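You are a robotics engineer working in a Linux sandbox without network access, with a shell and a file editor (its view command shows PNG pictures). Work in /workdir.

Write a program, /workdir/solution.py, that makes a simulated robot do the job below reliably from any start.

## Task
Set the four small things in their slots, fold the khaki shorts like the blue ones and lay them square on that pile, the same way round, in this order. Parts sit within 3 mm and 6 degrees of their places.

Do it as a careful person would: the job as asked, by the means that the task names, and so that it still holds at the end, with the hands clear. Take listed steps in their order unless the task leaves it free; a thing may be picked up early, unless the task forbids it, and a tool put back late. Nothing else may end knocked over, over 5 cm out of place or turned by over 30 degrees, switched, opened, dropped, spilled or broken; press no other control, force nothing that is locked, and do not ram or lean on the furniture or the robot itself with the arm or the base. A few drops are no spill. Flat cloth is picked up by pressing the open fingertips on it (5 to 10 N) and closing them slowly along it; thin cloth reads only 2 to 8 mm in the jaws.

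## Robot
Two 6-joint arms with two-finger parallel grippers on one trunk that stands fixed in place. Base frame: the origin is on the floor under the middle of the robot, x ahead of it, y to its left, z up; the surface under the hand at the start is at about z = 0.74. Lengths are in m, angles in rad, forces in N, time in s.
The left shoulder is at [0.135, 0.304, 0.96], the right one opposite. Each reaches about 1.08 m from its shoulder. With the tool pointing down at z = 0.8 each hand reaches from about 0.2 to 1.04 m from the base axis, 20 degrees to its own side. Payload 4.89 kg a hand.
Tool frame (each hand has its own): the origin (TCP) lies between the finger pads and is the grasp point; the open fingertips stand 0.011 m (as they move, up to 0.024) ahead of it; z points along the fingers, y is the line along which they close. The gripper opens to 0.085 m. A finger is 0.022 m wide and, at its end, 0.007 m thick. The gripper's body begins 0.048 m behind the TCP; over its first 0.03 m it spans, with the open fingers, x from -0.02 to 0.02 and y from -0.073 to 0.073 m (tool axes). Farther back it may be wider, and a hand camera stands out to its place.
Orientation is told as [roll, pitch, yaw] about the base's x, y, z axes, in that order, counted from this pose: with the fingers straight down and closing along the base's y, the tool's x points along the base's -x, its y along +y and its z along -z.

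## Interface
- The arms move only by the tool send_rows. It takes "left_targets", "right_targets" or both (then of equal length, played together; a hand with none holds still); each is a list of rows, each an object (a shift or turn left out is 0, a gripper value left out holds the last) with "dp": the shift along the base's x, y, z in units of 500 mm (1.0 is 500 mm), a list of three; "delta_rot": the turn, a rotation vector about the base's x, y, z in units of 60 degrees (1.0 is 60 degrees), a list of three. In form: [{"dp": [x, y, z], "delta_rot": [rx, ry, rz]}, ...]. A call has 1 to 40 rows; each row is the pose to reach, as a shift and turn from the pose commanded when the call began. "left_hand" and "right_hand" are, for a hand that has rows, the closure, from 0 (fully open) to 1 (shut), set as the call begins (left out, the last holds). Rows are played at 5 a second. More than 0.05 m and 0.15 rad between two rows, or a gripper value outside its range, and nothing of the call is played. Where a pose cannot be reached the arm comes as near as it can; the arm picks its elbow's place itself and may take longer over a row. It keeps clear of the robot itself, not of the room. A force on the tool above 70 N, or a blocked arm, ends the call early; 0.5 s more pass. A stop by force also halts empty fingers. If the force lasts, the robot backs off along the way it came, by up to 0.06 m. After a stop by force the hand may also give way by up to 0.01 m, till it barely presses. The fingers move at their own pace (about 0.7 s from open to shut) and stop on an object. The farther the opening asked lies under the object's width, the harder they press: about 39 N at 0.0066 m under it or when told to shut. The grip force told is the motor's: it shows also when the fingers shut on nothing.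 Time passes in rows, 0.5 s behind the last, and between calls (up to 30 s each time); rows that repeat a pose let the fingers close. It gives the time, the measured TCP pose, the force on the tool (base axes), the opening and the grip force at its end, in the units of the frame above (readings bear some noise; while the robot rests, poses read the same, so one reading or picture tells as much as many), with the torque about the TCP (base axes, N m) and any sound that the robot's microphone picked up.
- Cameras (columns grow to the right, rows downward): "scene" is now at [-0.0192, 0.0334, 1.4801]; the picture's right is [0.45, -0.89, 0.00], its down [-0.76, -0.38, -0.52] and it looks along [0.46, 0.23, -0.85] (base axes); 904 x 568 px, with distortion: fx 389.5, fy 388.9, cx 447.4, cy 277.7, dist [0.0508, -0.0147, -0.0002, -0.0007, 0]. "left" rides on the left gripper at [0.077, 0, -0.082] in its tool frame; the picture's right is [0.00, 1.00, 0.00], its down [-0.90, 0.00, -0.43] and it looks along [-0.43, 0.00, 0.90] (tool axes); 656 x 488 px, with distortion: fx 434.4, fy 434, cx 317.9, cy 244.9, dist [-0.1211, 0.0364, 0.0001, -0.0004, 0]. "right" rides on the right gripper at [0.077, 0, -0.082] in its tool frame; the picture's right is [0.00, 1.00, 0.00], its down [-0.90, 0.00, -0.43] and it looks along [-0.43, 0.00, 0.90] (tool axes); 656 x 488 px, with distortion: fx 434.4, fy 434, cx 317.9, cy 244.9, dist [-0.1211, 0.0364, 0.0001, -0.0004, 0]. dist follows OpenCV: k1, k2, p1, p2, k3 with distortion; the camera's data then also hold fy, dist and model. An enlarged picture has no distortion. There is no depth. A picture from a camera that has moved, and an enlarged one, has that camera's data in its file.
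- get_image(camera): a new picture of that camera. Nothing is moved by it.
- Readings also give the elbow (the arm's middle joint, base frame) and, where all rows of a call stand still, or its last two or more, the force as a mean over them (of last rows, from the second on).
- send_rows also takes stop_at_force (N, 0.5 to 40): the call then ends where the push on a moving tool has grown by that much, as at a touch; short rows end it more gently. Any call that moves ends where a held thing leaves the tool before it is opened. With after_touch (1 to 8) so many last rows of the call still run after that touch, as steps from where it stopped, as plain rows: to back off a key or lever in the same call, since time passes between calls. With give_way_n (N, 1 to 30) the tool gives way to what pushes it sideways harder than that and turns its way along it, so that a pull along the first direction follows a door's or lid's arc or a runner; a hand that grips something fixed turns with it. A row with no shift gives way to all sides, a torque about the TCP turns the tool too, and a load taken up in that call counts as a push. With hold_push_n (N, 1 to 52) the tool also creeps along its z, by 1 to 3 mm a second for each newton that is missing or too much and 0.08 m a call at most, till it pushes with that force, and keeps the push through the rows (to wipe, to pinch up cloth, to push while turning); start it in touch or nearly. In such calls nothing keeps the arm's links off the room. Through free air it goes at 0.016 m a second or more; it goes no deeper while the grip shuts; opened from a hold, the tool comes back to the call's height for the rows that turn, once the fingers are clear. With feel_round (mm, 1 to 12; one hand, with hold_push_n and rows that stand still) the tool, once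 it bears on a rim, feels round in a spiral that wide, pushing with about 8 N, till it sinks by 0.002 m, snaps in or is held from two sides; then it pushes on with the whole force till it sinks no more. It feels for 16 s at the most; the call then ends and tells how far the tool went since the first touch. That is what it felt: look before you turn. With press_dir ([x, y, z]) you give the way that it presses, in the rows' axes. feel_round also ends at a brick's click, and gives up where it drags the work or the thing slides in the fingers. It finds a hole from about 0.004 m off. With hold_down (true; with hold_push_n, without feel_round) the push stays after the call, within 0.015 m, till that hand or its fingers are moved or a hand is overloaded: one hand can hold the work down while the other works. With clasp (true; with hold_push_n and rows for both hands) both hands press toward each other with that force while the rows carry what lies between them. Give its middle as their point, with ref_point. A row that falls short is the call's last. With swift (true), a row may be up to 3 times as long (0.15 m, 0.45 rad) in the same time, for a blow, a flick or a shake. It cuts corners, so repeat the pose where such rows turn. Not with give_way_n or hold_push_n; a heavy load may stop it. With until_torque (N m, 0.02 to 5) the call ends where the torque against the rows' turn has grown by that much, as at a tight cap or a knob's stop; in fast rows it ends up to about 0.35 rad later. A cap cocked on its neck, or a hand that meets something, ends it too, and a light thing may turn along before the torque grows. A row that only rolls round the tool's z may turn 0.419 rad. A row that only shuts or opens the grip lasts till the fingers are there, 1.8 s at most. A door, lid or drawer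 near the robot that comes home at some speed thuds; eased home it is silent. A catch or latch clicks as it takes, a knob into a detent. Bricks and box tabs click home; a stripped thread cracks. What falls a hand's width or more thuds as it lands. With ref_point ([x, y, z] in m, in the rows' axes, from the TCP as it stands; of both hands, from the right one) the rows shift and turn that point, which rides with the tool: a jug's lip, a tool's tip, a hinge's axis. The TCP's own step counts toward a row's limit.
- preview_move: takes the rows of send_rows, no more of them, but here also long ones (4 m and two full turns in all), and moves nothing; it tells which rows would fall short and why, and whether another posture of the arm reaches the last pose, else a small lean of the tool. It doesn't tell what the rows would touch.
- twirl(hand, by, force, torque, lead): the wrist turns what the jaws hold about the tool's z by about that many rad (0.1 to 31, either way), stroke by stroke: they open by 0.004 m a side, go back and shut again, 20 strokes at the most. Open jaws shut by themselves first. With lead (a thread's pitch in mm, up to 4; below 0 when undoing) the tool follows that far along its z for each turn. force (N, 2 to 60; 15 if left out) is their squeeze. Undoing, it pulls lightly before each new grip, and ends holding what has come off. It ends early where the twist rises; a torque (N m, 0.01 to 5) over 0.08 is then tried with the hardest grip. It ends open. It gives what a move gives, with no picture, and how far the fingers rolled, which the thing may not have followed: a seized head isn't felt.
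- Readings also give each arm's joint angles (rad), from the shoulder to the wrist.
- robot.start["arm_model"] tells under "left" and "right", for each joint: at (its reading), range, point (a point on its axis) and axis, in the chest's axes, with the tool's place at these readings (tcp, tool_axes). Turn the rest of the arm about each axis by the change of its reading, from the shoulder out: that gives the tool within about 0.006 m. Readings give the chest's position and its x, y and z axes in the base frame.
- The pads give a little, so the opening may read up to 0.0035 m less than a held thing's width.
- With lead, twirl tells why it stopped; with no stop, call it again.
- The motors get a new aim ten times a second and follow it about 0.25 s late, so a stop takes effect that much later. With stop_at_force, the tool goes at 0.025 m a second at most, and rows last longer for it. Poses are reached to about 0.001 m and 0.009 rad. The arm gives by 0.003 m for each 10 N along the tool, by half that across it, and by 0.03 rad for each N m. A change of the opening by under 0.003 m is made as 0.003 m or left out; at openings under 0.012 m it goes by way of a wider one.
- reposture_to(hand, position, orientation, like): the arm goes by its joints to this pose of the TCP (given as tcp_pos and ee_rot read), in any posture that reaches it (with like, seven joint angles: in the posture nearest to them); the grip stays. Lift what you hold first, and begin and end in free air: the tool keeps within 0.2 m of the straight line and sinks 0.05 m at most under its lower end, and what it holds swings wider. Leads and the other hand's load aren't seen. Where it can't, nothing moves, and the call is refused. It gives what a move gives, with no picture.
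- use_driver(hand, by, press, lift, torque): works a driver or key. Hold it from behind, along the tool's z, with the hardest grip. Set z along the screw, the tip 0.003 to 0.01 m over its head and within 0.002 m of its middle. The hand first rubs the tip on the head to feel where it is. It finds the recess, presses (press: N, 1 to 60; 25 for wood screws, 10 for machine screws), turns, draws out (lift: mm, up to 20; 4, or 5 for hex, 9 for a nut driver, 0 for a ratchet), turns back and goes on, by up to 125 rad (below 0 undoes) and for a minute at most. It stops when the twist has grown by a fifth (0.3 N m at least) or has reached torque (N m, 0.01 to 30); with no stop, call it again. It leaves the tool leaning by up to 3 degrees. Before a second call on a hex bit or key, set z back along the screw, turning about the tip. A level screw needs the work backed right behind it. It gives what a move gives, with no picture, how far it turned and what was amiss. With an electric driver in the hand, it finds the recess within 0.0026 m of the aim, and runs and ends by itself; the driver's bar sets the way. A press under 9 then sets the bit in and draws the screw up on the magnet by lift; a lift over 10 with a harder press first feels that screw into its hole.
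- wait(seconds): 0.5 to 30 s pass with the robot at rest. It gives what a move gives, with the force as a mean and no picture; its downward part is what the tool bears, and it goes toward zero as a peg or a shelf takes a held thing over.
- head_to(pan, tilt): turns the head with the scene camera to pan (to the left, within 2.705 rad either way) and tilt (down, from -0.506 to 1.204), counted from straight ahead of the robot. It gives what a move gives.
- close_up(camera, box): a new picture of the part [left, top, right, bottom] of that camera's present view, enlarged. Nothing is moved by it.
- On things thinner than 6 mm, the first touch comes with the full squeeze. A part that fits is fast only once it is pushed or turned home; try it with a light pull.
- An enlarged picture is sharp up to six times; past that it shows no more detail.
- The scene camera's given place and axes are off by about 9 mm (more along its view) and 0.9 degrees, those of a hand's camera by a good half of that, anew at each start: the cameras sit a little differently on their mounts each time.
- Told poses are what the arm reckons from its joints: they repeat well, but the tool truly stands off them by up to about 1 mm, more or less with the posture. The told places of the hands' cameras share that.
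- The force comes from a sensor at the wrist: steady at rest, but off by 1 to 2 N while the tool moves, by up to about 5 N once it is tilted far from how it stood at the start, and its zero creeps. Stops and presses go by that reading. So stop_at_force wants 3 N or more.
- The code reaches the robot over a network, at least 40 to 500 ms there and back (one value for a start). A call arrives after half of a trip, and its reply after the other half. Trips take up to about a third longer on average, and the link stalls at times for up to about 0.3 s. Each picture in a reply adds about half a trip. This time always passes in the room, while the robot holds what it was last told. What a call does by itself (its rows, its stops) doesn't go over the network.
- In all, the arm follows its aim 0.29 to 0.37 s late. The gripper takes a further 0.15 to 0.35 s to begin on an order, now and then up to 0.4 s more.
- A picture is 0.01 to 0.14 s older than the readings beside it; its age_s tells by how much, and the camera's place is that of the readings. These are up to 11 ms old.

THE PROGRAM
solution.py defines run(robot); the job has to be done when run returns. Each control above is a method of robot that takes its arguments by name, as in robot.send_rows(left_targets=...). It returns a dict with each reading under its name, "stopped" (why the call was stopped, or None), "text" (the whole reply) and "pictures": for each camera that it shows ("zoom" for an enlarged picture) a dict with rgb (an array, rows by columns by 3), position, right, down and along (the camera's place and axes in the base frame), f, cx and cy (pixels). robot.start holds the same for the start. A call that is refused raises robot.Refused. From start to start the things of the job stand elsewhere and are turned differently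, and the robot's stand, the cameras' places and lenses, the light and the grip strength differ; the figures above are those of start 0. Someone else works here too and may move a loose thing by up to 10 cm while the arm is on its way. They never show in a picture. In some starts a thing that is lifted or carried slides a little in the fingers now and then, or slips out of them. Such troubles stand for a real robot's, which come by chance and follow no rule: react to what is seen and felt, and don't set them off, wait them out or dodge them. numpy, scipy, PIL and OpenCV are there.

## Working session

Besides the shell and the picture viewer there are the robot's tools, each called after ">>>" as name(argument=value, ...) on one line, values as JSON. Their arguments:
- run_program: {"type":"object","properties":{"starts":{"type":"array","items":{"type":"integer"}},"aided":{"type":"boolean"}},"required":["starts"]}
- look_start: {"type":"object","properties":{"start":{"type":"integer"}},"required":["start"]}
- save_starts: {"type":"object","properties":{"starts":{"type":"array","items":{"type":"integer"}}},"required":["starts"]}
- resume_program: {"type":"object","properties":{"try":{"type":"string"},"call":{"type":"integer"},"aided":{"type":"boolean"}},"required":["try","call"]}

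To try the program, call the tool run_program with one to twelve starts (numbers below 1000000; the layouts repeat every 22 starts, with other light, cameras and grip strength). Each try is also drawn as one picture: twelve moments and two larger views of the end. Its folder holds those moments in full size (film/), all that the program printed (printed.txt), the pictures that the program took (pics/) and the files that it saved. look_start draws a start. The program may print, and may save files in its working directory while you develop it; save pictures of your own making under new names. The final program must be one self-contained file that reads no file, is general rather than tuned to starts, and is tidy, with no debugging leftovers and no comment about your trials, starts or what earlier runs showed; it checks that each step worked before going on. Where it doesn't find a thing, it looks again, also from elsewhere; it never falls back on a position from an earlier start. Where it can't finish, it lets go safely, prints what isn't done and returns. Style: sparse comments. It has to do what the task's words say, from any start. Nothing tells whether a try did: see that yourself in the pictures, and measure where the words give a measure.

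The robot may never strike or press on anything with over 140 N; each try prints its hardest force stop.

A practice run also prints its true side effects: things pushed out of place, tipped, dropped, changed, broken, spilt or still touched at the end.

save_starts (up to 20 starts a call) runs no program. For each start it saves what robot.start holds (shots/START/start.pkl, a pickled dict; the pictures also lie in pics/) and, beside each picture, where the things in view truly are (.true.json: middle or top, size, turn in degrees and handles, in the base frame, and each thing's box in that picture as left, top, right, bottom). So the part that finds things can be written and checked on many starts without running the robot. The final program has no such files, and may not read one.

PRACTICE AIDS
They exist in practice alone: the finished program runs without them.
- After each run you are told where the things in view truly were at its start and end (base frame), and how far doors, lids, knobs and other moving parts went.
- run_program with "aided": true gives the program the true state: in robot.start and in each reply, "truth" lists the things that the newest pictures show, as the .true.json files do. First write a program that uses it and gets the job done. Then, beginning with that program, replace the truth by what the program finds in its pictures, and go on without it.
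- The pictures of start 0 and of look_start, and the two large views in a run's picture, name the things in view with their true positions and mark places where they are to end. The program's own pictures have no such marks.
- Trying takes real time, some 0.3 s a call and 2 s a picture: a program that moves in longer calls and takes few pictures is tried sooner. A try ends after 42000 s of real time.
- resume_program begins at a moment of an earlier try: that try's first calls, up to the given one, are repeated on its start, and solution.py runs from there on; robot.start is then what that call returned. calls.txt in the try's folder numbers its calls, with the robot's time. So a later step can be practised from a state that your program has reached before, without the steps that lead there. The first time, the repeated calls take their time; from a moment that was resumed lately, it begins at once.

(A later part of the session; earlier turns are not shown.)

View /workdir/pics/m.png

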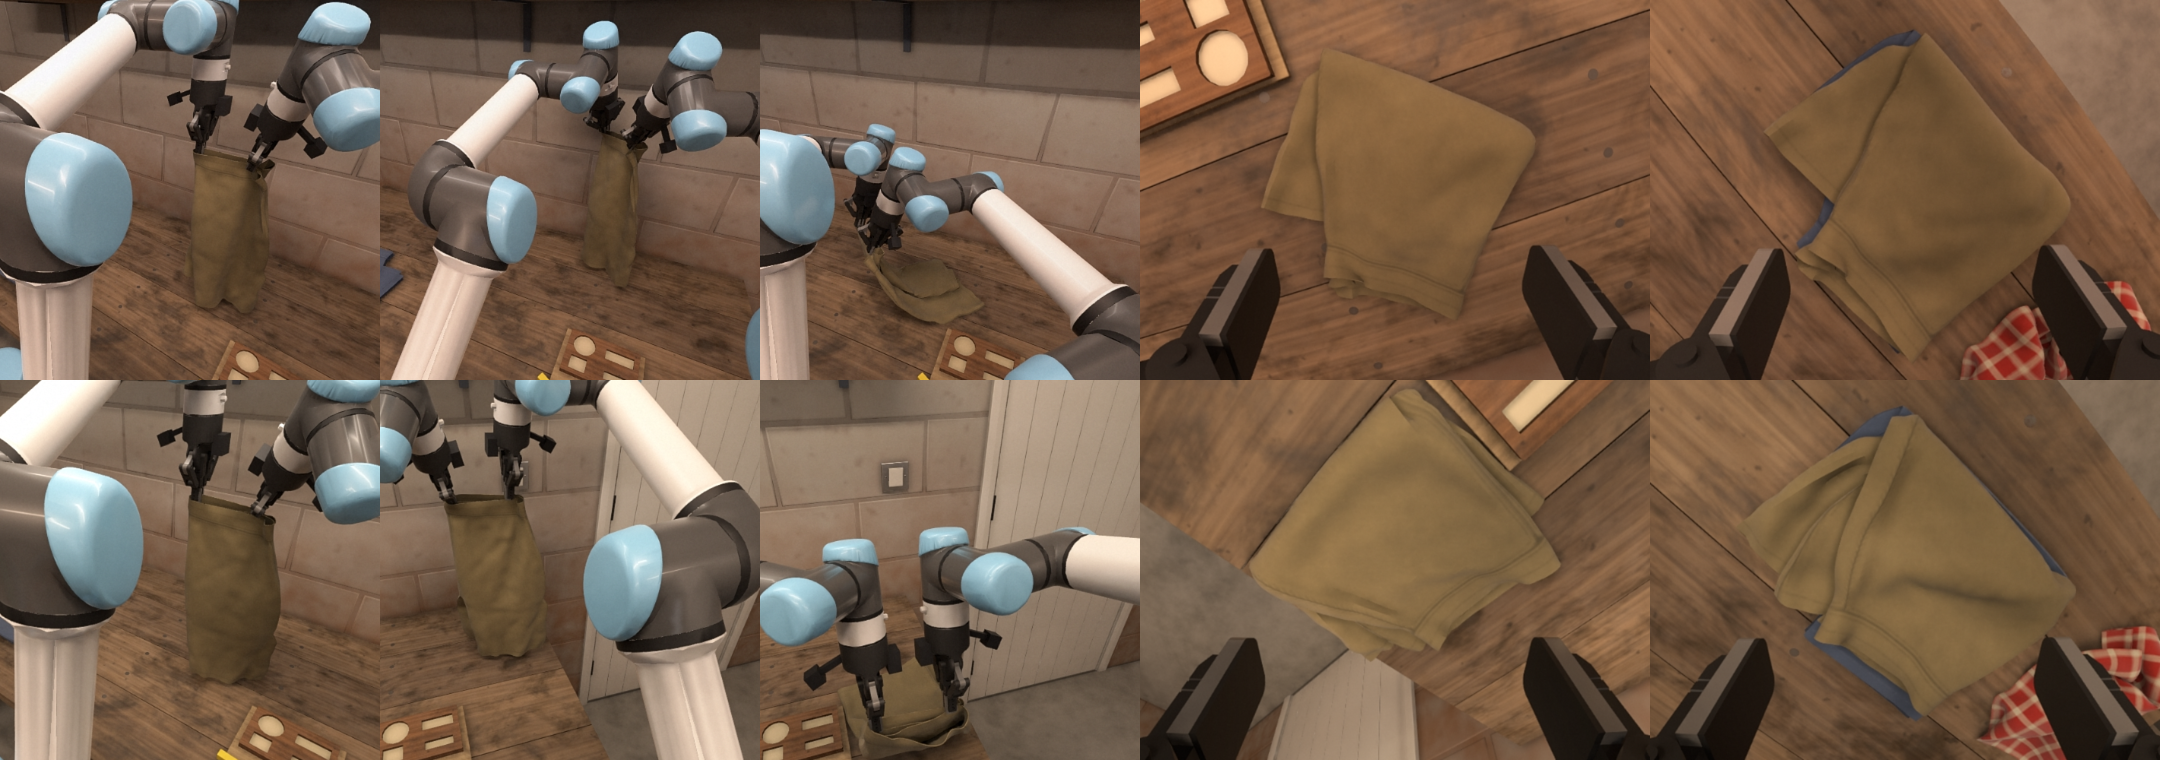

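```bash
cd /workdir; wc -l src/*.py; cat src/a_core.py
```

```text
  209 src/a_core.py
   79 src/b_vision.py
  180 src/c_partsee.py
  238 src/d_parts.py
  126 src/e_clothsee.py
  406 src/f_shorts.py
    4 src/m_none.py
   10 src/m_parts.py
   23 src/m_prev.py
   18 src/z_dev.py
 1293 total
"""Seats four small parts in their caddy, then folds the khaki shorts and lays them on the blue pile."""
from itertools import product

import cv2
import numpy as np
from scipy.ndimage import label
from scipy.optimize import least_squares
from scipy.spatial.transform import Rotation as Rot

HANDS = ("left", "right")
SIDE = {"left": 1, "right": -1}
OTHER = {"left": "right", "right": "left"}
SHOULDER = {"left": np.array([0.06, 0.42, 0.96]), "right": np.array([0.06, -0.42, 0.96])}
DOWN = np.diag([-1.0, 1.0, -1.0])
UP = np.array([0.0, 0.0, 1.0])
LENS = np.array([0.077, 0, -0.082])
LENS_AXES = np.array([[0, -0.902, -0.431], [1, 0, 0], [0, -0.431, 0.902]])
FAST = dict(step=0.12, swing=0.36)
TABLE = 0.74


class Trouble(Exception):
    pass


# ---------------------------------------------------------------- geometry

def unit(v):
    return np.asarray(v) / np.linalg.norm(v)


def rot2(a):
    return np.array([[np.cos(a), -np.sin(a)], [np.sin(a), np.cos(a)]])


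def heading(v):
    return np.arctan2(v[1], v[0])


def at(xy, z):
    return np.array([xy[0], xy[1], z])


def turn(v):
    return Rot.from_rotvec(v).as_matrix()


def spin(a):
    return turn([0, 0, a])


def rotvec(R):
    return Rot.from_matrix(R).as_rotvec()


def angle(Ra, Rb):
    return np.linalg.norm(rotvec(Rb @ Ra.T))


def blend(Ra, Rb, s):
    return turn(rotvec(Rb @ Ra.T) * s) @ Ra


def aim(azimuth, tilt=0.0, roll=0.0):
    """Tool axes with the fingers tilted from straight down toward an azimuth."""
    return spin(azimuth) @ turn([0, -tilt, 0]) @ DOWN @ spin(roll)


def fingertip(width):
    return np.interp(width, [0.02, 0.043, 0.06, 0.075, 0.085], [0.025, 0.0235, 0.0205, 0.016, 0.012])


def closure(width):
    return float(np.clip(1 - width / 0.085, 0, 1))


def posture(h, p, R):
    """The arm's stretch (0.817 at most), azimuth and last joint's angle at a pose."""
    w = np.asarray(p) - 0.242 * R[:, 2] - SHOULDER[h]
    azimuth = heading(w) + SIDE[h] * np.arcsin(min(1, 0.134 / np.hypot(w[0], w[1])))
    axis = unit(np.cross(R[:, 2], [-np.sin(azimuth), np.cos(azimuth), 1e-6]))
    w = w - 0.1 * axis
    return np.hypot(w[:2] @ rot2(azimuth)[:, 0], w[2]), azimuth, np.arctan2(np.cross(axis, R[:, 0]) @ R[:, 2], -axis @ R[:, 0])


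def outward(azimuth, a):
    return turn(a * np.array([np.sin(azimuth), -np.cos(azimuth), 0]))


def leaned(h, p, R):
    """R, leaned outward as far as the arm needs to reach p."""
    azimuth = posture(h, p, R)[1]
    return min((outward(azimuth, a) @ R for a in np.arange(0, 1.5, 0.04)), key=lambda Q: max(0.8, posture(h, p, Q)[0]))


def pitched(h, p, R):
    """R, turned about the line along which the jaws close as far as the arm needs to reach p."""
    return min((R @ turn([0, a, 0]) for a in sorted(np.arange(-0.8, 0.81, 0.04), key=abs)), key=lambda Q: max(0.8, posture(h, p, Q)[0]))


def nearest(h, p, R, limit=0.803):
    """The pose, leaned and then drawn in toward the shoulder till the arm reaches it."""
    Q = leaned(h, p, R)
    while posture(h, p, Q)[0] > limit:
        p = p - 0.002 * unit(at(p - SHOULDER[h], 0))
    return p, Q


def reaches(h, p, R):
    stretch, _, wrist = posture(h, p, R)
    return 0.2 < stretch <= 0.803 and abs(wrist) < 2.8


def eye(h, target, distance, swivel=0.0, slant=0.44):
    """A pose from which the hand's camera looks at a point."""
    azimuth = heading(target - SHOULDER[h])
    poses = []
    for a in np.arange(0, 1.2, 0.04):
        R = outward(azimuth, a) @ aim(azimuth + swivel, slant - 0.44)
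        poses.append((target - R @ (LENS + distance * LENS_AXES[:, 2]), R))
    return min(poses, key=lambda pose: max(0.79, posture(h, *pose)[0]))


def parked(h):
    return np.array([0.42, 0.6 * SIDE[h], 1.13]), aim(0.3 * SIDE[h])


# ---------------------------------------------------------------- the robot

class Bot:
    def __init__(self, robot):
        self.robot = robot
        self.state = dict(robot.start)
        self.pose = {h: self.measured(h) for h in HANDS}
        self.mount = {camera: np.zeros(6) for camera in HANDS + ("scene",)}

    def measured(self, h):
        return np.array(self.state[h + "_tcp_pos"], float), Rot.from_euler("xyz", self.state[h + "_ee_rot"]).as_matrix() @ DOWN

    def width(self, h):
        return self.state[h + "_width"]

    def call(self, name, **args):
        self.state.update(getattr(self.robot, name)(**args))
        return self.state

    def look(self, camera):
        view = View(self.call("get_image", camera=camera)["pictures"][camera], self.mount[camera])
        if camera in HANDS:
            view.hidden = jaws(view, self.width(camera))
        trace(self, "pic", camera)  # dev
        return view

    def rows(self, h, start, goal, step, swing, least=1):
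        """Poses from start to goal; a long roll goes the way that the last joint allows."""
        (p, R), (q, Q) = start, goal
        a, b = posture(h, p, R)[2], posture(h, q, Q)[2]
        if abs(b - a) < 2.5:
            a = b = 0
        R, Q = R @ spin(a), Q @ spin(b)
        n = int(max(least, np.ceil(max(np.linalg.norm(q - p) / step, (angle(R, Q) + abs(b - a)) / swing) - 1e-6)))
        return [(p + (q - p) * s, blend(R, Q, s) @ spin(-a - (b - a) * s)) for s in np.arange(1, n + 1) / n]

    def move(self, *stops, step=0.045, swing=0.14, rows=1, rest=0, grip=None, **options):
        """Takes the hands through the stops, each a dict of poses. Returns why it was stopped, if it was."""
        paths = {h: [self.pose[h]] for h in HANDS if h in stops[0]}
        for stop in stops:
            legs = lambda n: {h: self.rows(h, paths[h][-1], stop[h], step, swing, n) for h in paths}
            for h, leg in legs(max(map(len, legs(stop.get("rows", rows)).values()))).items():
                paths[h] += leg
        return self.play({h: path[1:] + path[-1:] * rest for h, path in paths.items()}, grip, **options)

    def row(self, h, p, R):
        p0, R0 = self.pose[h]
        return {"dp": ((p - p0) / 0.5).tolist(), "delta_rot": (rotvec(R @ R0.T) / (np.pi / 3)).tolist()}

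    def clear(self, h, p, R):
        """Whether the arm gets to a pose without meeting the robot itself."""
        row = self.row(h, p, R @ spin(posture(h, p, R)[2]))
        return "would meet" not in self.robot.preview_move(**{h + "_targets": [row]})["text"]

    def play(self, paths, grip=None, **options):
        while all(paths.values()):
            count = min(next((i for i, (_, R) in enumerate(path[:40]) if angle(self.pose[h][1], R) > 2.8), 40) for h, path in paths.items())
            args = {h + "_hand": closure(width) for h, width in (grip or {}).items()}
            for h, path in paths.items():
                args[h + "_targets"] = [self.row(h, *pose) for pose in path[:count]]
                if any(np.linalg.norm(p - q) > 0.049 or angle(Q, R) > 0.147 for (q, Q), (p, R) in zip([self.pose[h]] + path, path[:count])):
                    args["swift"] = True
            stopped = self.call("send_rows", **args, **options)["stopped"]
            for h, path in paths.items():
                goal, got = path[:count][-1], self.measured(h)
                astray = np.linalg.norm(goal[0] - got[0]) > 0.008 or angle(goal[1], got[1]) > 0.08
                self.pose[h] = got if stopped or astray or "hold_push_n" in options else goal
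                if astray and not stopped and not options: trace(self, "ASTRAY", h, goal[0], angle(goal[1], got[1]))  # dev
            if stopped:
                if "stop_at_force" not in options: trace(self, "STOPPED")  # dev
                return stopped
            paths, grip = {h: path[count:] for h, path in paths.items()}, None
        return None

    def go(self, h, *poses, grip=None, **options):
        return self.move(*({h: pose} for pose in poses), grip=None if grip is None else {h: grip}, **options)

    def shifted(self, h, by):
        return self.pose[h][0] + by, self.pose[h][1]

    def jaw(self, h, width, **options):
        return self.go(h, self.pose[h], grip=width, rows=3, **options)
```

```bash
cd /workdir; cat src/f_shorts.py
```

```text
# ---------------------------------------------------------------- the shorts

TOP = np.array([0.62, 0.0, 1.64])
# heading of the folded shorts' diagonal toward the corner where the crease meets the centre fold
DIAGONAL = 2.31


def level(h, p, roll=0.0, tilt=1.57):
    """A pose with the fingers pointing forward and inward."""
    return np.array(p, float), aim(-0.7 * SIDE[h], tilt, SIDE[h] * roll)


def beside(h):
    return level(h, [0.52, 0.26 * SIDE[h], 1.08], 0, 1.3)


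def across(v):
    return np.array([-v[1], v[0]])


class Shorts:
    """Opens the heap out in the air, halves it on the bench, folds it by laying it down and draws it onto the pile."""

    def __init__(self, bot, kit):
        self.bot, self.kit = bot, kit
        self.middle = kit.world([-0.078, 0], BOARD)[:2]
        self.front = kit.world([kit.edge, 0], 0)[0]
        self.board = np.array([kit.world([x, y], z) for x in (-0.233, 0.077) for y in (-0.12, 0.12) for z in (TABLE, RIM + 0.01)])
        self.pile = None
        self.drop = 0.435
        self.last = self.middle + [0, 0.45]

    # -- looking

    def overhead(self, h, xy, height, swivels=(0, 1.3, -1.3, 2.4, -2.4)):
        b = self.bot
        now = posture(h, *b.pose[h])[2]
        poses = [eye(h, at(xy, TABLE), height, swivel, 0) for swivel in swivels]
        cost = lambda pose: np.arccos(min(1, -(pose[1] @ LENS_AXES[:, 2])[2])) + 0.07 * abs(posture(h, *pose)[2] - now) + (not reaches(h, *pose))
        b.go(h, min(poses, key=cost), grip=0.085, **FAST)
        return b.look(h)

    def cloth(self, view, low=TABLE + 0.003, high=TABLE + 0.012):
        return Patch(view, biggest(khaki(view, self.board)), low, high)

    def find_pile(self):
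        for offset in ((0.05, 0.88), (0.05, 0.5), (0.1, 1.25), (0.4, 0.85), (0.05, 0.1)):
            xy = self.middle + offset
            for _ in range(3):
                view = self.overhead("left", xy, 0.5)
                patch = Patch(view, biggest(blue(view)), TABLE + 0.004, PILE_TOP)
                if patch.area < 0.01:
                    break
                place, error = patch.fit(np.arange(8) * np.pi / 4)
                trace(self.bot, "pile", place, error, patch.area, patch.whole)  # dev
                if error < 0.009 and abs(patch.area - 0.068) < 0.012 and np.linalg.norm(patch.middle - xy) < 0.12:
                    self.pile = np.array([*place[:2], heading(rot2(place[2])[:, 0])])
                    return
                xy = patch.middle
        raise Trouble("the blue pile wasn't found")

    def find(self):
        """The hand on whose side the shorts lie, and their outline."""
        b = self.bot
        for xy in [self.last] + [self.middle + offset for offset in ((-0.05, -0.28), (0, 0.45), (0.05, 0.88), (0.1, 0), (0.4, 0.45))]:
            for _ in range(3):
                h = "left" if xy[1] > self.middle[1] - 0.1 else "right"
                if np.linalg.norm(b.pose[OTHER[h]][0] - parked(OTHER[h])[0]) > 0.01:
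                    b.go(OTHER[h], parked(OTHER[h]), grip=0.085, **FAST)
                patch = self.cloth(self.overhead(h, xy, 0.48), TABLE + 0.003, TABLE + 0.03)
                if patch.area < 0.008:
                    break
                if np.linalg.norm(patch.middle - xy) < 0.1:
                    return h, patch
                xy = patch.middle
        raise Trouble("the khaki shorts weren't found")

    # -- gripping

    def holds(self, h):
        return 0.0008 < self.bot.width(h) < 0.02

    def check(self, *hands):
        if not all(map(self.holds, hands)):
            raise Trouble("the cloth isn't in the fingers")

    def pinch(self, h, xy, R, width, z=TABLE):
        b = self.bot
        p = at(xy, z) - fingertip(width) * R[:, 2]
        b.go(h, (p + 0.07 * UP, R), (p + 0.03 * UP, R), grip=width, rest=1, **FAST)
        b.go(h, (p - 0.008 * UP, R), stop_at_force=4)
        trace(b, "touch", h); peek(b, h)  # dev
        b.go(h, b.pose[h], grip=0, rows=3, hold_push_n=8, press_dir=[0, 0, -1])
        trace(b, "pinch", h)  # dev
        self.last = np.array(xy)

    def let_go(self, *hands, width=0.04, rise=0.0):
        b = self.bot
        b.move({**{h: b.pose[h] for h in hands}, "rows": 4}, {h: b.shifted(h, rise * UP - 0.07 * b.pose[h][1][:, 2]) for h in hands}, grip={h: width for h in hands}, step=0.03)

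    def hoist(self, h):
        """Takes the cloth straight up, then to the middle, where the other hand can get at it."""
        b = self.bot
        p, R = b.pose[h]
        p = at(p, max(p[2], 1.3))
        stops = [{h: nearest(h, p, R, 0.78), "rows": 7}] if b.pose[h][0][2] < 1.2 else []
        b.move(*stops, {h: level(h, TOP, 1.57), "rows": 14}, **FAST)
        b.go(OTHER[h], beside(OTHER[h]), grip=0.085, **FAST)
        trace(b, "hoisted", h)  # dev
        self.check(h)

    def pick_up(self):
        b = self.bot
        h, patch = self.find()
        inside = grid(patch.middle, (0.2, 0.2), 0, 0.015)[..., :2].reshape(-1, 2)
        far = np.linalg.norm(inside - SHOULDER[h][:2], axis=1)
        over_board = box_distance(inside - self.middle, np.array([0.145, 0.11])) < 0.04
        depth = -polygon_distance(inside, patch.ring[::3])
        xy = inside[(np.minimum(depth, 0.06) - 0.1 * np.linalg.norm(inside - patch.middle, axis=1) - np.maximum(far - 0.95, 0) * 0.5 - 0.05 * over_board).argmax()]
        R = pitched(h, at(xy, 0.81), aim(heading(xy - SHOULDER[h][:2])))
        on_pile = polygon_distance((xy - self.pile[:2]) @ rot2(self.pile[2]), FOLDED) < 0.03
        trace(b, "found", h, xy, patch.area, patch.middle)  # dev
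        if patch.area < 0.055 and not on_pile:
            b.go(h, (at(xy, TABLE + 0.19), R), (at(xy, TABLE + 0.085), R), **FAST)
            b.jaw(h, 0, rest=1)
            trace(b, "grabbed", h)  # dev
        if not self.holds(h):
            self.pinch(h, xy, R, 0.06, RIM + 0.02 if on_pile or box_distance(xy - self.middle, np.array([0.145, 0.11])) < 0.04 else TABLE + 0.008)
        self.check(h)
        return h

    # -- in the air

    def silhouette(self, x):
        """The hanging cloth as the head sees it, on an upright plane: a mask indexed by y and z, and its points."""
        view = self.bot.look("scene")
        X = np.stack(np.meshgrid(x, np.arange(-0.4, 0.401, 0.005), np.arange(0.85, 1.5, 0.005), indexing="ij"), -1)[0]
        return biggest(view.sample(X, khaki(view, self.board)), (abs(X[..., 1]) < 0.2) & (X[..., 2] > 1.15)) > 0, X

    def take_tip(self, h):
        """Takes the lowest corner of the cloth that hangs from the other hand."""
        b, axis = self.bot, TOP + [0.015, -0.01 * SIDE[OTHER[h]], 0]
        mask, X = self.silhouette(axis[0])
        if mask.sum() < 100:
            raise Trouble("no cloth hangs from the hand")
        height = max(0.97, X[mask][:, 2].min() + 0.02)
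        for attempt in range(5):
            groups = []
            for azimuth in (1.3, 0.45):
                R = aim(-SIDE[h] * azimuth, 1.13)
                b.go(h, (at(axis, height) - R @ (LENS + 0.3 * LENS_AXES[:, 2]), R), grip=0.085, **FAST)
                groups.append([(view, khaki(view, self.board)) for view in [b.look(h) for _ in range(3)]])
            tip = hanging_tip(groups, axis, height, 0.028)
            trace(b, "tip", h, tip, height)  # dev
            if tip is None:
                height = max(0.95, height + (-0.08, 0.16)[attempt % 2])
                continue
            p, R = level(h, tip)
            under = p - 0.062 * UP
            b.move({h: (under - 0.11 * R[:, 2], R)}, {h: (under, R)}, {h: (p, R), "rows": 3}, **FAST)
            b.jaw(h, 0, rest=1)
            trace(b, "took", h); peek(b, h)  # dev
            if self.holds(h):
                return
            b.go(h, (under, R), (under - 0.13 * R[:, 2], R), grip=0.085, rows=2, **FAST)
            self.check(OTHER[h])
            height = tip[2]
        raise Trouble("the hanging corner couldn't be caught")

    def wheel(self, upper, lower, sweep, length, middle, ends):
        """Swings the two hands about their middle, the upper one out to its own side."""
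        b = self.bot
        (p, R), (q, Q) = b.pose[upper], b.pose[lower]
        start, stops = np.linalg.norm(p - q), []
        for s in np.arange(1, 15) / 14:
            arm = (start + (length - start) * min(1, 2.5 * s) - 0.03 * np.sin(np.pi * s)) / 2 * np.array([0, SIDE[upper] * np.sin(sweep * s), np.cos(sweep * s)])
            arm += (1 - s) * (p - q - start * UP) / 2
            centre = (1 - s) * (p + q) / 2 + s * middle
            stops.append({upper: (centre + arm, blend(R, ends[upper], s)), lower: (centre - arm, blend(Q, ends[lower], s))})
        b.move(*stops, **FAST)
        self.check(lower)

    def swap(self, upper):
        """Brings the lower hand to the top; the upper one lets go at the bottom."""
        b, lower = self.bot, OTHER[upper]
        length = min(0.42, 0.9 * np.linalg.norm(b.pose[upper][0] - b.pose[lower][0]))
        self.wheel(upper, lower, 2.9, length, TOP - length / 2 * np.array([0, 0.24 * SIDE[lower], 0.97]), {upper: level(upper, TOP, 0, 0.9)[1], lower: level(lower, TOP, 1.57)[1]})
        away = b.shifted(upper, [0, 0.05 * SIDE[upper], 0] - 0.14 * b.pose[upper][1][:, 2])
        b.move({upper: b.pose[upper], "rows": 4}, {upper: away, "rows": 3}, {upper: beside(upper)}, grip={upper: 0.085}, **FAST)
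        trace(b, "swapped", lower)  # dev
        self.check(lower)

    def spread(self, upper):
        """Holds the cloth out between the hands. Returns None if it hangs evenly from both hems, else the hand to keep it."""
        b, lower = self.bot, OTHER[upper]
        length = np.linalg.norm(b.pose[upper][0] - b.pose[lower][0])
        self.wheel(upper, lower, np.pi / 2, min(0.62, length - 0.025), np.array([0.58, 0, 1.55]), {h: aim(0, 0.9, 1.57 * SIDE[h]) for h in HANDS})
        self.check(upper)
        mask, X = self.silhouette(0.58)
        if mask.sum() < 100:
            raise Trouble("no cloth hangs from the hands")
        P = X[mask]
        bottom = P[P[:, 2] < P[:, 2].min() + 0.07, 1]
        trace(b, "spread", length, np.ptp(bottom), bottom.mean(), 1.55 - P[:, 2].min())  # dev
        if np.ptp(bottom) > 0.27 and abs(bottom.mean()) < 0.075:
            self.drop = np.clip(1.55 - P[P[:, 2] < P[:, 2].min() + 0.07, 2].mean() + 0.03, 0.41, 0.46)
            return None
        return "right" if bottom.mean() > 0 else "left"

    def take_hems(self, holder):
        """Goes from lowest corner to lowest corner till each hand has the outer corner of a hem."""
        b = self.bot
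        self.hoist(holder)
        for attempt in range(7):
            self.take_tip(OTHER[holder])
            if attempt in (0, 3) or np.linalg.norm(b.pose["left"][0] - b.pose["right"][0]) < 0.58:
                self.swap(holder)
                holder = OTHER[holder]
                continue
            holder = self.spread(holder)
            if holder is None:
                return
            other = OTHER[holder]
            b.move({holder: level(holder, TOP + [0, 0.05 * SIDE[holder], 0], 1.57), other: level(other, [0.58, 0.25 * SIDE[other], 1.25], 0, 0.9)}, rows=10, **FAST)
            self.let_go(other, width=0.085)
            b.move({holder: level(holder, TOP, 1.57), other: beside(other)}, rows=7, **FAST)
        raise Trouble("the hems weren't found")

    # -- on the bench

    def lay_out(self):
        """Drags the shorts out flat beside the board, the waistband toward the robot."""
        b = self.bot
        x, y = max(self.front + 0.07, min(0.54, 0.62 - 0.8 * self.middle[1])), self.middle[1] + 0.41
        start, span = max(x - 0.19, self.front + 0.015), b.pose["left"][0][1] - b.pose["right"][0][1]

        def both(height):
            lying = self.drop - height
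            tilt = np.interp(lying, [0, 0.17], [0.25, 1.0])
            axes = {"left": aim(0, tilt, 1.2), "right": aim(0.5 * tilt, tilt, 0.5 * tilt - 1.57)}
            poses = {}
            for h in HANDS:
                p = np.array([np.interp(lying, [0, 0.17, 0.24, 0.38], [start, x + 0.225, x + 0.31, x + 0.37]), y + SIDE[h] * (span - np.interp(height, [0.06, 0.2], [0.04, 0])) / 2, TABLE + height])
                while not reaches(h, p, leaned(h, p, axes[h])):
                    p[0] -= 0.008
                poses[h] = p, leaned(h, p, axes[h])
            return poses
        b.move({**both(self.drop + 0.06), "rows": 14}, rest=3, **FAST)
        b.move(*map(both, np.linspace(self.drop, 0.06, 12)), step=0.04)
        self.let_go(*HANDS, width=0.06, rise=0.08)
        b.go("right", (at([0.45, y - 0.5], 1.05), aim(0.6, 0.6)), **FAST)
        self.last = np.array([x + 0.07, y])
        trace(b, "laid")  # dev

    def halve(self):
        """Lays the waistband's left end on its right one. Returns the doubled band's folded end and open end."""
        b, h = self.bot, "left"
        patch = self.cloth(self.overhead(h, self.last, 0.48, [-heading(self.last - SHOULDER[h][:2])]), TABLE + 0.002, TABLE + 0.005)
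        left, right, error = patch.waistband(0) if patch.area > 0.05 else (None, None, 1)
        trace(b, "waistband", left, right, error, patch.area)  # dev
        if left is None or right is None or error > 0.014 or not 0.33 < np.linalg.norm(right - left) < 0.4:
            raise Trouble("the waistband doesn't lie flat")
        u = unit(right - left)
        v = across(u)
        F = FOLD
        start, end = left + (F["bite"] - 0.022) * u + F["v"] * v, right - (F["bite"] - 0.022 + F["short"]) * u + (F["v"] + F["back"]) * v
        grip = lambda s: turn(at(v, 0) * F["tilt"] * s) @ aim(heading(v))
        self.pinch(h, start, grip(0), 0.044)
        self.check(h)
        radius = np.linalg.norm(end - start) / 2
        arc = lambda t: at(start + (end - start) * (1 - np.cos(t)) / 2 + F["bulge"] * radius * np.sin(t) * v, TABLE + 0.029 + F["high"] * radius * np.sin(t) + F["end"] * t / np.pi)
        b.go(h, *((arc(np.pi * s), grip(s)) for s in np.arange(1, 17) / 16))
        trace(b, "halved"); peek(b, h)  # dev
        self.check(h)
        self.let_go(h, width=0.03)
        middle = (left + right) / 2
        patch = self.cloth(self.overhead(h, middle + 0.1 * v + 0.09 * u, 0.38, [heading(v) - heading(middle - SHOULDER[h][:2])]), TABLE + 0.003, TABLE + 0.008)
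        ends = [patch.corner(middle, u, v), patch.corner(right, -u, v)] if patch.area > 0.02 else [None]
        trace(b, "doubled", *ends, middle, right)  # dev
        if any(end is None for end in ends) or not 0.15 < np.linalg.norm(ends[1] - ends[0]) < 0.22:
            raise Trouble("the waistband isn't folded in half")
        return ends

    def take_band(self, fold, ends):
        """Pinches both ends of the doubled waistband and lifts the shorts. Returns how far apart the hands are."""
        b = self.bot
        u = unit(ends - fold)
        v = across(u)
        b.go("left", nearest("left", at(fold - 0.1 * u, 1.0), aim(heading(v), 0, 1.57)), **FAST)
        for h, xy in (("right", ends - 0.02 * u + 0.015 * v), ("left", fold + 0.018 * u + 0.015 * v)):
            self.pinch(h, xy, pitched(h, at(xy, 0.83), aim(heading(v), 0.15, 1.57 * SIDE[h])), 0.048)
            self.check(h)
            b.go(h, b.shifted(h, 0.01 * UP))
        apart = np.linalg.norm(b.pose["left"][0] - b.pose["right"][0])
        x, y = min(fold[0] + 0.1, 0.62), min(fold[1], 0.36)
        b.move(self.band(at((fold + [x + 0.1, y]) / 2, 1.05), heading(v) / 2, apart), self.band(np.array([x, y, 1.29]), 0, apart), step=0.04)
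        b.move(self.band(np.array([x, y, 1.29]), 0, min(apart + 0.02, 0.165)), step=0.002, stop_at_force=4)
        trace(b, "hanging", apart); peek(b, "scene")  # dev
        self.check(*HANDS)
        return np.linalg.norm(b.pose["left"][0] - b.pose["right"][0])

    def band(self, p, yaw, apart, tilt=0.0):
        """Poses of both hands with the doubled waistband, the left one at p."""
        return {h: nearest(h, p - at(rot2(yaw)[:, 1], 0) * apart * (h == "right"), aim(yaw, tilt, 1.57 * SIDE[h])) for h in HANDS}

    def fold(self, apart):
        """Lays the legs down, then the waist back over them."""
        b = self.bot
        corner, yaw = self.middle + [0.315, 0.375], -0.785
        if np.linalg.norm(corner + rot2(yaw) @ [-0.11, -0.17] - SHOULDER["right"][:2]) > SITE[0]:
            corner, yaw = np.array([max(0.5, self.front + 0.035), self.middle[1] - 0.135]), 0.0
        stop = lambda x, z, tilt=0.0: self.band(at(corner + rot2(yaw) @ [x, -0.018], TABLE + z), yaw, apart, tilt)
        b.move({**stop(0.28, 0.53), "rows": 14}, rest=3, **FAST)
        trace(b, "over site", corner, yaw); peek(b, "scene")  # dev
        b.move(*(stop(*way) for way in SLAY), step=0.035)
        self.check(*HANDS)
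        self.let_go(*HANDS)
        b.go("right", b.shifted("right", [-0.05, -0.1, 0.15]), parked("right"), grip=0.085, **FAST)
        self.last = corner + rot2(yaw) @ [0.136, -0.15]
        return yaw

    def pack(self, yaw, low, high):
        """Outline, place and faults of the folded shorts."""
        patch = self.cloth(self.overhead("left", self.last, 0.46), low, high)
        if patch.area < 0.03:
            raise Trouble("the folded shorts weren't seen")
        place, error = patch.fit([yaw])
        xy = patch.local(place)
        size = np.ptp(xy, axis=0) - np.ptp(FOLDED, axis=0)
        out = polygon_distance(xy, FOLDED)
        trace(self.bot, "pack", place, error, size, out.max(), out.min(), patch.area, patch.whole)  # dev
        return patch, place, max(abs(size).max(), out.max(), -0.6 * out.min())

    def carry(self, patch, place):
        """Draws the folded shorts by their thickest corner onto the pile; the board is crossed in the air."""
        b, h = self.bot, "left"
        first, last = (rot2(yaw + DIAGONAL)[:, 0] for yaw in (place[2], self.pile[2]))
        corner = place[:2] + rot2(place[2]) @ FOLDED[0]
        corner += ((patch.points - corner) @ first).max() * first
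        goal = self.pile[:2] + rot2(self.pile[2]) @ FOLDED[0] - PULL[0] * last

        def pose(xy, z, ahead, tilt=0.6):
            tilt *= np.clip((1.04 - np.linalg.norm(xy - SHOULDER[h][:2])) / 0.1, 0.15, 1)
            return nearest(h, at(xy, z), aim(heading(-ahead), tilt, -1.57), 0.811)
        xy = corner - 0.02 * first
        self.pinch(h, xy, pitched(h, at(xy, 0.83), aim(heading(-first), 0.2, -1.57)), 0.06, TABLE + 0.005)
        self.check(h)
        xy, low = b.pose[h][0][:2], PILE_TOP + PULL[1]
        if place[1] > self.middle[1] and np.linalg.norm(goal - xy) > 0.5:
            knots = np.array([xy - 0.24 * first, xy + 0.01 * first, goal - 0.46 * last, goal - 0.24 * last])
            path = []
            for t in np.arange(1, 25) / 24:
                ahead = unit(np.array([(1 - t) ** 2, 2 * t * (1 - t), t ** 2]) @ np.diff(knots, axis=0))
                axle = np.array([(1 - t) ** 3, 3 * t * (1 - t) ** 2, 3 * t ** 2 * (1 - t), t ** 3]) @ knots
                path.append(pose(axle + 0.24 * ahead, np.interp(t, [0, 0.15, 0.7, 1], [0.775, low, low, PILE_TOP + 0.04]), ahead))
        else:
            b.go(h, pose(xy - 0.04 * first, 0.95, first, 0.3), pose(xy - 0.12 * first, 1.2, first, 0.2), step=0.035)
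            trace(b, "pack up"); peek(b, "scene")  # dev
            b.go(h, pose(goal - 0.85 * last, 1.19, last, 0.2), rows=14, rest=3, **FAST)
            backs = np.arange(0.8, -0.01, -0.04)
            path = [pose(goal - a * last, np.interp(a, [0, 0.1, 0.4, 0.52, 0.68, 0.85], [PILE_TOP + 0.04, low, low, 0.89, 1.0, 1.19]), last, min(0.6, 1 - a)) for a in backs]
        b.go(h, *path, step=0.04)
        trace(b, "drawn", goal); peek(b, h)  # dev
        self.check(h)
        self.let_go(h, width=0.035, rise=0.03)
        self.last = self.pile[:2]

    def neat(self, slack):
        patch, place, fault = self.pack(self.pile[2], PILE_TOP + 0.002, PILE_TOP + 0.012)
        xy = patch.local(self.pile)
        edges = np.r_[xy.min(0) - FOLDED.min(0), xy.max(0) - FOLDED.max(0)]
        trace(self.bot, "edges", edges, place - self.pile)  # dev
        return fault < slack and abs(edges).max() < slack and abs(place[2] - self.pile[2]) < 5 * slack

    def put_down(self):
        """Lets go of what the hands hold, low over the free part of the bench."""
        b = self.bot
        for h in ("right", "left"):
            if self.holds(h) and not self.holds(OTHER[h]) and b.pose[h][0][2] > 0.95:
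                spot = np.array([max(0.5, self.front + 0.15), self.middle[1] + (0.45 if h == "left" else -0.27)])
                b.go(h, nearest(h, at(spot, b.pose[h][0][2]), b.pose[h][1]), nearest(h, at(spot, 0.9), aim(0, 0.6, SIDE[h])), step=0.04)
                self.last = spot
            self.let_go(h, width=0.085, rise=0.05)
            b.go(h, parked(h), **FAST)

    def attempt(self, slack):
        holder = next((h for h in HANDS if self.holds(h)), None)
        if holder and self.holds(OTHER[holder]):
            self.let_go(OTHER[holder], width=0.085, rise=0.05)
        self.take_hems(holder or self.pick_up())
        self.lay_out()
        yaw = self.fold(self.take_band(*self.halve()))
        patch, place, fault = self.pack(yaw, TABLE + 0.004, TABLE + 0.014)
        if fault > slack + 0.012:
            raise Trouble("the fold came out untidy")
        self.carry(patch, place)
        if not self.neat(slack):
            raise Trouble("the shorts don't lie neatly on the pile")


FOLD = dict(bite=0.025, v=0.03, short=0.012, back=-0.004, tilt=0.6, bulge=0.51, high=0.6, end=0.012)
SITE = [1.01]
SLAY = [(0.26, 0.465), (0.165, 0.43), (0.05, 0.375), (-0.04, 0.315, -0.15), (-0.11, 0.26, -0.3), (0, 0.255), (0.11, 0.21), (0.195, 0.125), (0.24, 0.045)]
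PULL = [0.025, 0.07]
```

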